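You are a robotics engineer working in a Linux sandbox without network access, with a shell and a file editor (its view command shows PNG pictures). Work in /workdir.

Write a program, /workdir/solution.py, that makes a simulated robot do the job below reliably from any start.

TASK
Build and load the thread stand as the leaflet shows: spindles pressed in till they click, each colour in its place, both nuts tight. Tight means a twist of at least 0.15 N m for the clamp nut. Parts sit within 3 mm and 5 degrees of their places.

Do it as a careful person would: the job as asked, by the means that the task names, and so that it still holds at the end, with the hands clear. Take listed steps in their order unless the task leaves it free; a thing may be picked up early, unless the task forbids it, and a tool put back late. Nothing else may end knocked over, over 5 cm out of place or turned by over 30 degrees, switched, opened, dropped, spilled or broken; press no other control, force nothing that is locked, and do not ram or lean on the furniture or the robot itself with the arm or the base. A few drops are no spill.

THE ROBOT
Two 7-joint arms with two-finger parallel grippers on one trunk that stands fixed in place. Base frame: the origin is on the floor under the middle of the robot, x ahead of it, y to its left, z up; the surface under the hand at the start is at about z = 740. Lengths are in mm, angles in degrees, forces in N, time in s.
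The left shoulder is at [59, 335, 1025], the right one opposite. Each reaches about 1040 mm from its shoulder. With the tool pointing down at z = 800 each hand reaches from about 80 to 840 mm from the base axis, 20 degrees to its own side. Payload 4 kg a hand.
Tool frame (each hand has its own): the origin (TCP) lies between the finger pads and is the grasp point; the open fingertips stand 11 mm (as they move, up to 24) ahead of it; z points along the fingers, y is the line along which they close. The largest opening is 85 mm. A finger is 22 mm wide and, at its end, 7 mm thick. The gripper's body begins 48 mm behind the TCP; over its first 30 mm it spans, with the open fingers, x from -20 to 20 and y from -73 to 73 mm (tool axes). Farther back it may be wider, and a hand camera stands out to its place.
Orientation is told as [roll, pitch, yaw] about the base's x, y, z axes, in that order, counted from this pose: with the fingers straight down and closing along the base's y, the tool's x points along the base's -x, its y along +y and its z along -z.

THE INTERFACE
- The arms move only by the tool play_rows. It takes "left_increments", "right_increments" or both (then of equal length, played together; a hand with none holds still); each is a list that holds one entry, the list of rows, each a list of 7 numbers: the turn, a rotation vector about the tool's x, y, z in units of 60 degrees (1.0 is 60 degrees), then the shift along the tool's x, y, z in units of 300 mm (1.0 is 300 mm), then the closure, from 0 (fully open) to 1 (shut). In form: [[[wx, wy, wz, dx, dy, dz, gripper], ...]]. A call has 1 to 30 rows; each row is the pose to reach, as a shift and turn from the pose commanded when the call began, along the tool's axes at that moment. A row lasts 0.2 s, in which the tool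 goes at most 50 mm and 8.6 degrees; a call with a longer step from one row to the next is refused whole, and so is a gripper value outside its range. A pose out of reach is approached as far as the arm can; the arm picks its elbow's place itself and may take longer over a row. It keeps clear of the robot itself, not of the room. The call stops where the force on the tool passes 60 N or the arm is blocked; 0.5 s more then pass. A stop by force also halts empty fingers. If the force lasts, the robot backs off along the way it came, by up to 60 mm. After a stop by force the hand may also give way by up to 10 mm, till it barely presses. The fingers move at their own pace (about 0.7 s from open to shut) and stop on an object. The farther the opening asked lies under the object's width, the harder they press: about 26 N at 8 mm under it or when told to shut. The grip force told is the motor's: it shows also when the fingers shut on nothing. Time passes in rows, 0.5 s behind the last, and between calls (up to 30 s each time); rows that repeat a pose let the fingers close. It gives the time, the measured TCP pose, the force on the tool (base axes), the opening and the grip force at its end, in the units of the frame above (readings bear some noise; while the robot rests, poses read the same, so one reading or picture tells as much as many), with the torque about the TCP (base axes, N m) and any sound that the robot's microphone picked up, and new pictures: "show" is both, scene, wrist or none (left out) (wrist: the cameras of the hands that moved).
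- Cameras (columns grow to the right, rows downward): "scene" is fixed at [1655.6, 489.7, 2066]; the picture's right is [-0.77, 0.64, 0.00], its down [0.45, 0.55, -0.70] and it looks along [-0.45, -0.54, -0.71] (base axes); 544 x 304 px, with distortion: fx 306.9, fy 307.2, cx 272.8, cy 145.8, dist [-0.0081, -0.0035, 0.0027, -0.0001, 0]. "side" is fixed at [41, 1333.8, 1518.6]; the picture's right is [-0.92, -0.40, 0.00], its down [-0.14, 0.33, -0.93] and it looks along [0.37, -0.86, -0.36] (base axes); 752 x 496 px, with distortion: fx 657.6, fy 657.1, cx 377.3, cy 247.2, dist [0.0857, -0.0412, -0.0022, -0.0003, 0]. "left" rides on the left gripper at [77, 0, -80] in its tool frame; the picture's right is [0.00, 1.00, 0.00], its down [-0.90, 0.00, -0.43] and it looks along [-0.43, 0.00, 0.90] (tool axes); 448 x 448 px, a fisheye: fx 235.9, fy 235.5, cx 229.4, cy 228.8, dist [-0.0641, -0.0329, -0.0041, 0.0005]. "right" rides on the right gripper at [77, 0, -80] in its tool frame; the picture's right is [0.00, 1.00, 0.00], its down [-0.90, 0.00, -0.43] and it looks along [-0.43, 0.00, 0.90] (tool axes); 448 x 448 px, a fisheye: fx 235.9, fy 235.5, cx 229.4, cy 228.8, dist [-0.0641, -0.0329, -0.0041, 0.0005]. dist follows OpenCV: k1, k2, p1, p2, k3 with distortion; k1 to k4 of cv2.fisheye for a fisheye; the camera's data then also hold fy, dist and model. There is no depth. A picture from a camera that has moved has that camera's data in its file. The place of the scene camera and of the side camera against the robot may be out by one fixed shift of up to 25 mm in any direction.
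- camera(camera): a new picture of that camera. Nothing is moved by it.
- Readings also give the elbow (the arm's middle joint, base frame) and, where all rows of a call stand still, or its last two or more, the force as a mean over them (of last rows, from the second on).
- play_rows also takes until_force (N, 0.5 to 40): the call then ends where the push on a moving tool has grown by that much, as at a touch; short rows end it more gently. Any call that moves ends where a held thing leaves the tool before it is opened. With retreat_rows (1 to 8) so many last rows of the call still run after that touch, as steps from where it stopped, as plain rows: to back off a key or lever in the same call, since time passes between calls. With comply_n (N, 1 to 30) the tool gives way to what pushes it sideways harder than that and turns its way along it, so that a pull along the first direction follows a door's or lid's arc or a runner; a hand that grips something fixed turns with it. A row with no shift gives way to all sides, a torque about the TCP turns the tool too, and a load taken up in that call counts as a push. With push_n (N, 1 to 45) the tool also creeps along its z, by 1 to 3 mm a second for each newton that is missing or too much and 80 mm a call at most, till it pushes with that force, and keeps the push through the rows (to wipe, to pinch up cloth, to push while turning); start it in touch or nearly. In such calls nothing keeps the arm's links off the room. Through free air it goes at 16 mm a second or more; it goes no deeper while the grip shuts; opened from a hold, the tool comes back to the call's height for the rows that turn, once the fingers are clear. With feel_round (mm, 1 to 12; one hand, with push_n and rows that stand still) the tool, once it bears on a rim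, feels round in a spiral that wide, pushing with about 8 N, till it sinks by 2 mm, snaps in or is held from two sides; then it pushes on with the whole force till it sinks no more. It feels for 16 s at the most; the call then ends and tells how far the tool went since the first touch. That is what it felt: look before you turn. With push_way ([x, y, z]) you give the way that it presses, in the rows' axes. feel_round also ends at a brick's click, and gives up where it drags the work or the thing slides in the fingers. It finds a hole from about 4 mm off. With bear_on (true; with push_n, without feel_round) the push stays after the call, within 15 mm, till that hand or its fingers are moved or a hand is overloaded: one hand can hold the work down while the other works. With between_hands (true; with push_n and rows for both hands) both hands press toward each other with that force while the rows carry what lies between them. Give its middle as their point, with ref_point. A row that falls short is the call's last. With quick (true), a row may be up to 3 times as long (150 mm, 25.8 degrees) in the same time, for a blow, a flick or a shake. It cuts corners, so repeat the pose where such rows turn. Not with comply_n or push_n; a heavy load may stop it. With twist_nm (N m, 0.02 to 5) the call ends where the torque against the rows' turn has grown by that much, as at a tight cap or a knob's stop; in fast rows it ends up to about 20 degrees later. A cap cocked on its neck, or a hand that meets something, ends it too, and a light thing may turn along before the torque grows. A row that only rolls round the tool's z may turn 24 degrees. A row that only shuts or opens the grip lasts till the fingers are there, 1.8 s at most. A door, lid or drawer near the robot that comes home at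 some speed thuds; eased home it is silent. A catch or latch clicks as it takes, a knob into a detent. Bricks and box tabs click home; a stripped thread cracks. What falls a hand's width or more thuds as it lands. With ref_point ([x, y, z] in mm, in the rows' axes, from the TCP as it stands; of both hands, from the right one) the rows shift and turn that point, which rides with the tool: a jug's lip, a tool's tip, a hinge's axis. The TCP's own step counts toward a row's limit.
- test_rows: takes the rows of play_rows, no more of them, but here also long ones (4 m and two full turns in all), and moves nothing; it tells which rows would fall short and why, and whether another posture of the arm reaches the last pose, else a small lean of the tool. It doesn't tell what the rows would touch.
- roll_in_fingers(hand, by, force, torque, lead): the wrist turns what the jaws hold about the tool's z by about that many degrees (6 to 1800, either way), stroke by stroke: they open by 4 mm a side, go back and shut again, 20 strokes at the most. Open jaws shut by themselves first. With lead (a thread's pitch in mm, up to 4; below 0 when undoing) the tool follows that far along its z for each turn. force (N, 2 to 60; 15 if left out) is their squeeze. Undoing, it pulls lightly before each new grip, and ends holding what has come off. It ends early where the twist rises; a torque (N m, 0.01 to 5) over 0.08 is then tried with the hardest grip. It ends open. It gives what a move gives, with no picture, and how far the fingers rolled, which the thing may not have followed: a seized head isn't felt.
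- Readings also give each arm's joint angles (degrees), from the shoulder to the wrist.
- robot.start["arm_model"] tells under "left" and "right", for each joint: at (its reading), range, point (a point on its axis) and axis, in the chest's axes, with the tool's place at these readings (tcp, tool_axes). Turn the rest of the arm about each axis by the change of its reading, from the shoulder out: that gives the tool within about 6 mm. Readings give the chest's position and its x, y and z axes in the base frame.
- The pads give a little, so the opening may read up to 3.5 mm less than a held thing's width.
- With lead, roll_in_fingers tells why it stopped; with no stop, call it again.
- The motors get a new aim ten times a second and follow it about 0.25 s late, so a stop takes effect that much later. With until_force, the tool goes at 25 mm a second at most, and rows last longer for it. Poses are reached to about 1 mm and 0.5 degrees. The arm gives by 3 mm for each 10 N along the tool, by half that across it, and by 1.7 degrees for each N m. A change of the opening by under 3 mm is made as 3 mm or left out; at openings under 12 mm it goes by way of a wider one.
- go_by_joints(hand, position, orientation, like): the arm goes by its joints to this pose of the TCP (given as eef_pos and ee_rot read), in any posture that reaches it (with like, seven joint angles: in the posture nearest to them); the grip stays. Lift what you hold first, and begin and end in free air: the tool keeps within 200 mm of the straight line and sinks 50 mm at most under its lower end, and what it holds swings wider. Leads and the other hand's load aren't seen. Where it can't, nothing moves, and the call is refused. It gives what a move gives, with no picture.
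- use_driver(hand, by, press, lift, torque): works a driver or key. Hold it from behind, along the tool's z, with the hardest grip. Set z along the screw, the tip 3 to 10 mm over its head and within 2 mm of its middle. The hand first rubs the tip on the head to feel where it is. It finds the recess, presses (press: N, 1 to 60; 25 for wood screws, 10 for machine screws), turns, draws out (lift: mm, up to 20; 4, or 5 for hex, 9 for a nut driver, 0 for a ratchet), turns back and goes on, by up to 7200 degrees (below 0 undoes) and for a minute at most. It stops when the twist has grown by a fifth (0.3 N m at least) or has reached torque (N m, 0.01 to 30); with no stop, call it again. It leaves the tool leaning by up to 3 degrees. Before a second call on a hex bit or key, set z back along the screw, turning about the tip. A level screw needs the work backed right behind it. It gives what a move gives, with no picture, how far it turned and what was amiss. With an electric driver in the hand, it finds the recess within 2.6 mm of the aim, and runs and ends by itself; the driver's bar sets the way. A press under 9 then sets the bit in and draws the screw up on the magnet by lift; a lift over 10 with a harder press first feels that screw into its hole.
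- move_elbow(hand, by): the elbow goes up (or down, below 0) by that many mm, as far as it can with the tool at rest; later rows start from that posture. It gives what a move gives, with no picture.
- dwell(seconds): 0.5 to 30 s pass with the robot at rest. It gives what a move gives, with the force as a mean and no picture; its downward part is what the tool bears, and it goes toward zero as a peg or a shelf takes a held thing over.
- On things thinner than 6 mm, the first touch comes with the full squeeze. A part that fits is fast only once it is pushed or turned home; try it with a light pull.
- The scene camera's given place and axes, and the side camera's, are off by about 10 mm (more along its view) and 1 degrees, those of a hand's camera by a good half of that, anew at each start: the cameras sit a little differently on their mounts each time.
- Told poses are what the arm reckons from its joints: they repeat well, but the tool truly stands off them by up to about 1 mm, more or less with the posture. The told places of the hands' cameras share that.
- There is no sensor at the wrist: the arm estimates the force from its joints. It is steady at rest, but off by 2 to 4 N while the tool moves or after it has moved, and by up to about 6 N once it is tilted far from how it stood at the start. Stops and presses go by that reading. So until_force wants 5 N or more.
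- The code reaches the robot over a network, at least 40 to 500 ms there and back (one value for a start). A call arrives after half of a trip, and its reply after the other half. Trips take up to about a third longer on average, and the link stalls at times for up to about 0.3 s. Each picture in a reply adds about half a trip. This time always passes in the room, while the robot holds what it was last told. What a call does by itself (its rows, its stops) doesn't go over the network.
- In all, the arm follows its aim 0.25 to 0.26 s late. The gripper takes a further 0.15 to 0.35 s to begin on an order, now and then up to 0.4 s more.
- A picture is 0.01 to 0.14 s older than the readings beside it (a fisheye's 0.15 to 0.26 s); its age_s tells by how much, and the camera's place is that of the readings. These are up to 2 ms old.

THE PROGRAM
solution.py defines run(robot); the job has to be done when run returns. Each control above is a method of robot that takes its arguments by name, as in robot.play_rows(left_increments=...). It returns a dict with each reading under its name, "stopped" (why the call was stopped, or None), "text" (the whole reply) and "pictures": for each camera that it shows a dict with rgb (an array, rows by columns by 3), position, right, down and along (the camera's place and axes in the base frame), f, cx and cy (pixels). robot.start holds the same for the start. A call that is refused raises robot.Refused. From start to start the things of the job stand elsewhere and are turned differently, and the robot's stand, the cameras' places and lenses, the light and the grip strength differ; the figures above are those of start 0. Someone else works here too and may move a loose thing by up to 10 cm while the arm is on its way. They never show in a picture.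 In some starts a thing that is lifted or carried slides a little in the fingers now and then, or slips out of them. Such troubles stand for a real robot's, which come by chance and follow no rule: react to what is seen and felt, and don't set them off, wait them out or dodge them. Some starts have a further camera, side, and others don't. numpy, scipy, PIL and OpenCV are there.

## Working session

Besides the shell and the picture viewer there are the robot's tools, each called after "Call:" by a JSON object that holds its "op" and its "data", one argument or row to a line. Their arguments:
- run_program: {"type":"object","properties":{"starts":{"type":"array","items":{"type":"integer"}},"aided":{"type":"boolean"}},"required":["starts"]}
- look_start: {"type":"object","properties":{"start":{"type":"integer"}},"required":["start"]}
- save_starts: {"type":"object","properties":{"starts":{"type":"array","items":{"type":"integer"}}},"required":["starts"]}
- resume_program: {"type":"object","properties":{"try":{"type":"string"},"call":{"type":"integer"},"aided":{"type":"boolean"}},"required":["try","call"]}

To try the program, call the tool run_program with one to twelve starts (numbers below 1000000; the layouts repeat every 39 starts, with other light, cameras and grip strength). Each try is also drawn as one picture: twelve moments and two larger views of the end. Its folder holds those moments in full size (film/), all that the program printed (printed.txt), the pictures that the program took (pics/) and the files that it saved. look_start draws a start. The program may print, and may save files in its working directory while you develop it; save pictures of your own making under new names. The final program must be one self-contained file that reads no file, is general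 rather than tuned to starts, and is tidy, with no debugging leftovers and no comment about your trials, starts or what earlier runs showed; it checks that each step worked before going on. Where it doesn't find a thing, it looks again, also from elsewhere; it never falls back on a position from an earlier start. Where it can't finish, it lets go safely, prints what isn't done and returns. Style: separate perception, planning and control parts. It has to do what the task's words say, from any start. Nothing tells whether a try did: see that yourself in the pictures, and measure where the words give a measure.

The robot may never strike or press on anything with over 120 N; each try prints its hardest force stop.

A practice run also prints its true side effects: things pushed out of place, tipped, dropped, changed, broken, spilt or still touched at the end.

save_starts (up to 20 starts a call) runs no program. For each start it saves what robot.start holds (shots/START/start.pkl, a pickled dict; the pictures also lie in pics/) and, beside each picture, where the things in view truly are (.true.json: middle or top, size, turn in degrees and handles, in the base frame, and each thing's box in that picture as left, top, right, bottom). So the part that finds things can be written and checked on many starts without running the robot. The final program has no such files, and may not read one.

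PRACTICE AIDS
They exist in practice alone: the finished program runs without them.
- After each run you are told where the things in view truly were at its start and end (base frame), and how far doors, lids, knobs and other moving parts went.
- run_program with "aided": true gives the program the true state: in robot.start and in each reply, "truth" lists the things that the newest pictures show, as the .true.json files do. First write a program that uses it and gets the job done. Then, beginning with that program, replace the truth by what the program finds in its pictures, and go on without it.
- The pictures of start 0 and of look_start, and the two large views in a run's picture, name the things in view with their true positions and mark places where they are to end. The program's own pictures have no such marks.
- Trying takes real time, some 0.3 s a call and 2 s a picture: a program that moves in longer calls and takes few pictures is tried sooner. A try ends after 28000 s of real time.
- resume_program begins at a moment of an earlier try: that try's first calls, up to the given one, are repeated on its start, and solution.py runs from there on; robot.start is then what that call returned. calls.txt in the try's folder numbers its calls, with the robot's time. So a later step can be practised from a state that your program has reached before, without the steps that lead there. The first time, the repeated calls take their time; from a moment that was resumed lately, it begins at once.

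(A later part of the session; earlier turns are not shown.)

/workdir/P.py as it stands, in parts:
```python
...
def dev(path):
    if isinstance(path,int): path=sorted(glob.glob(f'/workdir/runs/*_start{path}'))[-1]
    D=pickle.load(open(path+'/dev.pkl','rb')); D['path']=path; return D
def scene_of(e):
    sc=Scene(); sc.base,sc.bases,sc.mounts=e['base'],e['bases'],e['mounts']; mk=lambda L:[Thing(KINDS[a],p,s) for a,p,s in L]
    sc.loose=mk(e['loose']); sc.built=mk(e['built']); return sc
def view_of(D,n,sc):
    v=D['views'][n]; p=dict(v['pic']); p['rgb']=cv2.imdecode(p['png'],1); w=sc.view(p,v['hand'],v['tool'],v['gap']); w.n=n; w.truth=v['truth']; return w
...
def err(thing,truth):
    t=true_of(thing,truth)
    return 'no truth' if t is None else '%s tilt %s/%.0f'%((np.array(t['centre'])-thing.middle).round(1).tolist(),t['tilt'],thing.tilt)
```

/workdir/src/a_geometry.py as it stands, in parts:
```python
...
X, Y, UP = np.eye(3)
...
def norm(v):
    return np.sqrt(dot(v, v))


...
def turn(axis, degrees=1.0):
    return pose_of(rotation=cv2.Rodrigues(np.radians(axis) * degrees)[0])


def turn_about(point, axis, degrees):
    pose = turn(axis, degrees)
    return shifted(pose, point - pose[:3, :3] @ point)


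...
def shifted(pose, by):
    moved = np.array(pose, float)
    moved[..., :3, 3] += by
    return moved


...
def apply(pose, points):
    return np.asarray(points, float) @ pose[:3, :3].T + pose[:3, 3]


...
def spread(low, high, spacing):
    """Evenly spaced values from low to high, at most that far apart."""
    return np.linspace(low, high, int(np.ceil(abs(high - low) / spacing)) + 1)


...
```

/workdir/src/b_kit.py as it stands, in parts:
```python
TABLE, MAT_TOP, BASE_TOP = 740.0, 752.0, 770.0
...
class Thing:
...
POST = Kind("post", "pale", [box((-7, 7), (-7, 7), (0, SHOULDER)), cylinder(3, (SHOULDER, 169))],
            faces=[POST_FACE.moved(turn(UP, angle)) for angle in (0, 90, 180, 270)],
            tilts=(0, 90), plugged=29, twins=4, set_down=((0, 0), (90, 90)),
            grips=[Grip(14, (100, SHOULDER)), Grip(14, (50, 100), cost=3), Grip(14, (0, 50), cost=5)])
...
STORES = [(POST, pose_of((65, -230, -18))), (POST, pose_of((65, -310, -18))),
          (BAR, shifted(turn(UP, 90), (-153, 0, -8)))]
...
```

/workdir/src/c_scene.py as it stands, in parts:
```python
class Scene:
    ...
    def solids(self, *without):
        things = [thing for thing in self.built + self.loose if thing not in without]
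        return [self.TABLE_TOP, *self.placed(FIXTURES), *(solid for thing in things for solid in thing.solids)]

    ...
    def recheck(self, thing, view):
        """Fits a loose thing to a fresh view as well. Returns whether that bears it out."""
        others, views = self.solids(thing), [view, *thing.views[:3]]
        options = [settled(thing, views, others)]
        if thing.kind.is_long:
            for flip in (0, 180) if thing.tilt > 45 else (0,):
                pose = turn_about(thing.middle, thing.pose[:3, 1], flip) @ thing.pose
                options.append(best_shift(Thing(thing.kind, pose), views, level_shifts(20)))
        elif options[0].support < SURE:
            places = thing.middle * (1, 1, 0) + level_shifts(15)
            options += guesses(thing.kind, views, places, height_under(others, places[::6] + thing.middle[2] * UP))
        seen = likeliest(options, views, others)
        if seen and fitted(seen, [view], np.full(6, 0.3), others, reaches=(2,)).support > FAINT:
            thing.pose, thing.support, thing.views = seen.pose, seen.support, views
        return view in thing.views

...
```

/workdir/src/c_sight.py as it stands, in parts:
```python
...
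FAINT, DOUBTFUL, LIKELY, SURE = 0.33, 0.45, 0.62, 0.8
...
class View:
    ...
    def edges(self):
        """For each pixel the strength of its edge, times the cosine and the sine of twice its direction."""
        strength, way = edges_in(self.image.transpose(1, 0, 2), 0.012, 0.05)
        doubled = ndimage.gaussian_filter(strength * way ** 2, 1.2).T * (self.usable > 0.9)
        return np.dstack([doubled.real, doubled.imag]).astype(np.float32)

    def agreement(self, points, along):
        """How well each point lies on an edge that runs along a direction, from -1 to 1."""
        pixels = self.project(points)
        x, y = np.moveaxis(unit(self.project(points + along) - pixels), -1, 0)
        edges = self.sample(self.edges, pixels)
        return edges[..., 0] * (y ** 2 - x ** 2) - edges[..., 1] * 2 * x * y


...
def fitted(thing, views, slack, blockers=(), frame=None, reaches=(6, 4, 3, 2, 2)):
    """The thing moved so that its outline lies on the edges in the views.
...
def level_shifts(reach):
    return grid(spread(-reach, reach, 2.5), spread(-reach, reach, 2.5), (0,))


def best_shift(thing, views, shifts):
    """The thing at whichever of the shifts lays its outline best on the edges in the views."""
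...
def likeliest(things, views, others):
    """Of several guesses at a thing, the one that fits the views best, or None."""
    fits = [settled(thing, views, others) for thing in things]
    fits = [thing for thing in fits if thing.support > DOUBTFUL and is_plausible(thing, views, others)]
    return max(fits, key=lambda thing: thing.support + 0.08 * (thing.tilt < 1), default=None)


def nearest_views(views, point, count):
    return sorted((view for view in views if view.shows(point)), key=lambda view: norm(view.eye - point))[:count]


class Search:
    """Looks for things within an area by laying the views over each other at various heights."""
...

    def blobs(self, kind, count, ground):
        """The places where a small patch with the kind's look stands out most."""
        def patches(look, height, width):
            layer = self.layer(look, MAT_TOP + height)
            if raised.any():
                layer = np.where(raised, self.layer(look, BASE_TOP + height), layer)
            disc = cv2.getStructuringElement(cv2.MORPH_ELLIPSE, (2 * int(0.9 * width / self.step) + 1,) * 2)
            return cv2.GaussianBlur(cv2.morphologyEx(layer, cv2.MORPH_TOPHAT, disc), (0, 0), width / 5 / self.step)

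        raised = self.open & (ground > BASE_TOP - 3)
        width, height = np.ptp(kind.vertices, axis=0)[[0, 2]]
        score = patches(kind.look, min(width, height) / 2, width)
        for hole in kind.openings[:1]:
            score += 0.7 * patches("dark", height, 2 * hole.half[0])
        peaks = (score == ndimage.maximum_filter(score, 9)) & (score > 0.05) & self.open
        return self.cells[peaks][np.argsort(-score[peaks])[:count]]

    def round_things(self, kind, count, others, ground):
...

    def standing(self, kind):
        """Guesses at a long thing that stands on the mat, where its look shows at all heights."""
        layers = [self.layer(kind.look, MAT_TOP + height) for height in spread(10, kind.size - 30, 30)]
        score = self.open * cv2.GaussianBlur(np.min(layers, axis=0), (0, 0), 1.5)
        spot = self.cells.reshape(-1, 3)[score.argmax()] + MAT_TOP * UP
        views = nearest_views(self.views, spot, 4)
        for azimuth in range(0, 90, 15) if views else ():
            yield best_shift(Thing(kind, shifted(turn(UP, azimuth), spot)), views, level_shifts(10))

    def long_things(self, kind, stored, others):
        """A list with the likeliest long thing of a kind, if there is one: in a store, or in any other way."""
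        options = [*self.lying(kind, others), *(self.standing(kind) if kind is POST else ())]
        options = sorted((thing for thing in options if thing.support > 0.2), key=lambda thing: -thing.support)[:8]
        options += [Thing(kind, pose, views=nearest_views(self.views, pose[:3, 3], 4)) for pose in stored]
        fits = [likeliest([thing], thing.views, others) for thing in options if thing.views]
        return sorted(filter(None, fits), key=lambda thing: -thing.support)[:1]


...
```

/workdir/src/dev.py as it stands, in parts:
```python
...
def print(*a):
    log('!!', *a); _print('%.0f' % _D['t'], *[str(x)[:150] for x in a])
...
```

View /workdir/v/a.png

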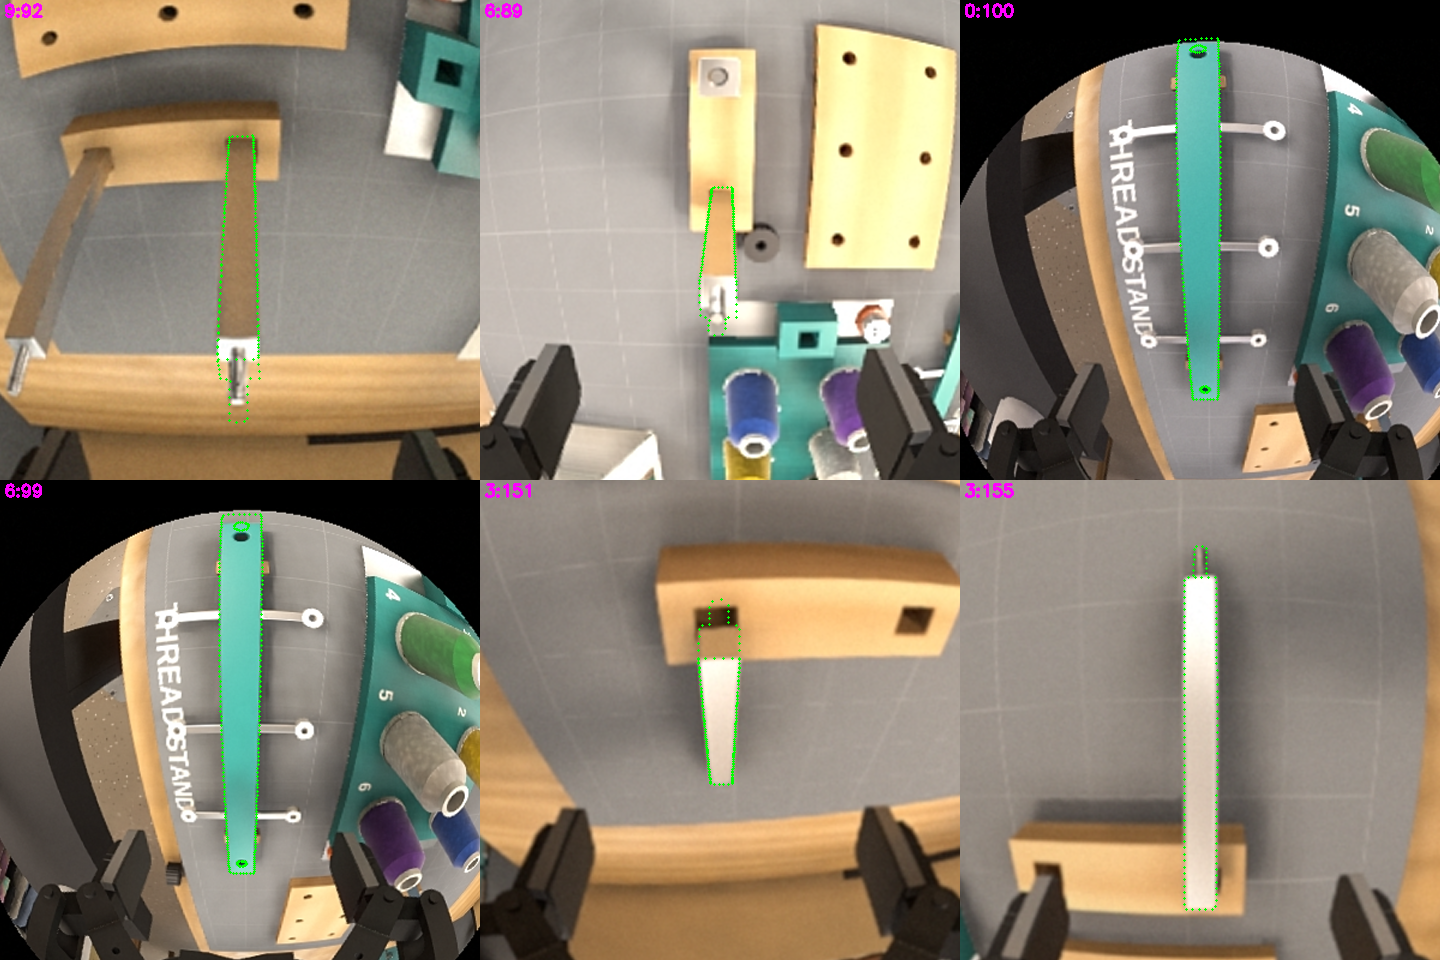

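```bash
cd /workdir && export OMP_NUM_THREADS=1 && python3 - <<'EOF'
def sub(path, old, new, count=1):
    s=open(path).read(); assert old in s, (path, old[:60]); open(path,'w').write(s.replace(old,new,count))
p='src/c_scene.py'
sub(p,'''        if thing.kind.is_long:
            for flip in (0, 180) if thing.tilt > 45 else (0,):
                pose = turn_about(thing.middle, thing.pose[:3, 1], flip) @ thing.pose
                options.append(best_shift(Thing(thing.kind, pose), views, level_shifts(20)))
        elif options[0].support < SURE:
''','''        if options[0].support < SURE and not thing.kind.is_long:
''')
p='src/c_sight.py'; s=open(p).read()
a=s.index('    def standing(');  b=s.index('    def long_things(')
s=s[:a]+'''    def standing(self, kind):
        """Guesses at a long thing that stands on the mat, where the views agree most on upright edges."""
        scores = sum(ndimage.maximum_filter(np.mean([view.agreement(self.cells + (MAT_TOP + height) * UP, UP)
                                                     for height in spread(10, kind.size - 30, 20)], axis=0), 7)
                     for view in self.views)
        for spot in self.peaks(cv2.GaussianBlur(scores, (0, 0), 2), 3) + MAT_TOP * UP:
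            views = nearest_views(self.views, spot, 4)
            for azimuth in range(0, 90, 18) if views else ():
                yield best_shift(Thing(kind, shifted(turn(UP, azimuth), spot)), views, level_shifts(10))

'''+s[b:]
s=s.replace('''        peaks = (score == ndimage.maximum_filter(score, 9)) & (score > 0.05) & self.open
        return self.cells[peaks][np.argsort(-score[peaks])[:count]]
''','''        return self.peaks(score, count)
''')
s=s.replace('''    def blobs(self''','''    def peaks(self, score, count):
        """Up to so many open cells at which a score peaks, the highest first."""
        is_peak = (score == ndimage.maximum_filter(score, 9)) & (score > 0.05) & self.open
        return self.cells[is_peak][np.argsort(-score[is_peak])[:count]]

    def blobs(self''')
open(p,'w').write(s)
EOF
cat > t30.py <<'EOF'
from P import *
# rechecks of stored long things with several slacks; standing posts found without their store
for s in sys.argv[1:]:
    D=dev(int(s)); seen=set()
    for e in D['events']:
        if e['name']=='recheck':
            sc=scene_of(e); th=sc.loose[e['index']]
            if not th.kind.is_long or th.tilt>5: continue
            v=view_of(D,e['views'][0],sc); i=min(range(3),key=lambda i:norm(Thing(STORES[i][0],sc.base@STORES[i][1]).middle-th.middle))
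            if i in seen: continue
            seen.add(i); th.pose=sc.bases[v.hand]@STORES[i][1]; o=sc.solids(th); E=lambda t:err(t,v.truth).split(' tilt')[0].replace(' ','')
            F=[fitted(th,[v],(k,k,.1,.05,.05,k),o,reaches=r) for k,r in ((8,(6,4,3,2,2)),(.5,(3,2,2)))]
            print(s,th.kind.name[:4],v.n,E(th),*['%s %.2f'%(E(f),f.support) for f in F])
    e=[e for e in D['events'] if e['name']=='search'][0]; sc=scene_of(e); V=[view_of(D,k,sc) for k in e['views']]; sc.loose=[]
    t=time.time(); se=Search(V,apply(sc.base,(65,-230,0)),(190,190)); G=sorted(se.standing(POST),key=lambda t:-t.support); f=likeliest(G[:3],G[0].views,sc.solids())
    print('   standing',G[0].support.round(2),f and (f.support.round(2),err(f,sum((v.truth for v in V),[]))),'%.1fs'%(time.time()-t))
EOF
(timeout 500 python3 t30.py 0 3 6 17 > tmp/a.txt 2>&1 &  timeout 500 python3 t30.py 5 9 12 20 13 > tmp/b.txt 2>&1; wait); cat tmp/a.txt tmp/b.txt | cut -c1-220
```

```text
0 post 94 [-1.6,-1.5,0.1] [-1.2,0.3,0.1] 0.67 [-1.5,-1.5,0.1] 0.66
0 post 97 [-1.7,-1.5,0.1] [-1.3,-1.7,0.1] 0.81 [-1.4,-1.5,0.1] 0.81
0 guid 100 [-1.3,-1.3,0.6] [-1.6,-2.2,0.6] 0.99 [-1.6,-1.5,0.6] 0.98
   standing 0.38 (np.float64(0.86), '[-1.8, -1.0, -0.5] tilt 0/0') 1.8s
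3 post 89 [-0.5,0.8,-1.5] [-0.1,1.3,-1.5] 0.78 [-0.2,0.9,-1.5] 0.75
3 post 98 [-0.7,0.8,-1.5] [-0.8,1.5,-1.5] 0.74 [-0.7,1.0,-1.5] 0.72
   standing 0.41 (np.float64(0.75), '[-0.2, 0.9, -0.5] tilt 0/0') 1.7s
6 post 89 [0.3,-1.5,-0.5] [0.3,-1.0,-0.5] 0.87 [0.2,-1.5,-0.5] 0.86
6 post 92 [0.2,-1.5,-0.5] [-0.1,-0.9,-0.5] 0.90 [0.0,-1.5,-0.5] 0.90
6 guid 95 [0.5,-1.3,-0.0] [0.1,-1.6,-0.0] 0.99 [0.1,-1.4,-0.0] 0.99
   standing 0.32 (np.float64(0.86), '[-0.1, -1.4, -0.5] tilt 0/0') 1.7s
   standing 0.36 (np.float64(0.78), '[0.8, -0.6, -0.5] tilt 0/0') 1.7s
5 post 85 [-1.2,0.0,-1.3] [-0.7,-0.3,-1.3] 0.83 [-0.9,0.0,-1.3] 0.84
5 post 88 [-1.3,0.0,-1.3] [-0.8,0.8,-1.3] 0.81 [-1.0,0.1,-1.2] 0.79
   standing 0.23 (np.float64(0.83), '[-0.8, 0.3, -0.5] tilt 0/0') 1.8s
9 post 92 [-0.2,0.3,0.1] [-0.5,0.5,0.1] 0.86 [-0.2,0.4,0.1] 0.86
9 post 95 [-0.6,-0.8,-1.1] [-0.3,-0.6,-1.1] 0.79 [-0.5,-0.8,-1.1] 0.79
9 guid 98 [-0.7,-0.8,-0.6] [-1.0,-1.2,-0.6] 0.97 [-0.9,-0.9,-0.6] 0.98
   standing 0.25 (np.float64(0.5), '[12.3, 8.8, -0.5] tilt 0/0') 2.0s
12 post 101 [0.9,0.6,-1.6] [-0.1,0.0,-1.6] 0.79 [0.8,0.2,-1.6] 0.77
12 post 104 [0.8,0.6,-1.6] [0.5,0.6,-1.6] 0.75 [0.8,0.5,-1.6] 0.75
12 guid 107 [1.1,0.8,-1.1] [1.2,0.7,-1.0] 0.98 [1.2,0.8,-1.0] 0.98
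   standing 0.36 (np.float64(0.78), '[1.4, 0.6, -0.5] tilt 0/0') 1.9s
20 post 74 [-1.6,-0.7,-0.1] [-0.9,-1.2,-0.1] 0.82 [-0.8,-0.8,-0.1] 0.81
20 post 77 [-1.3,-1.0,-1.2] [-0.8,-0.4,-1.2] 0.77 [-1.0,-1.0,-1.2] 0.75
20 guid 80 [-1.2,-1.0,-0.7] [-1.5,-1.1,-0.7] 0.98 [-1.5,-1.1,-0.7] 0.98
   standing 0.35 (np.float64(0.8), '[-1.3, -1.2, -0.5] tilt 0/0') 1.8s
   standing 0.18 (np.float64(0.85), '[0.6, 0.1, -0.5] tilt 0/0') 1.8s
```

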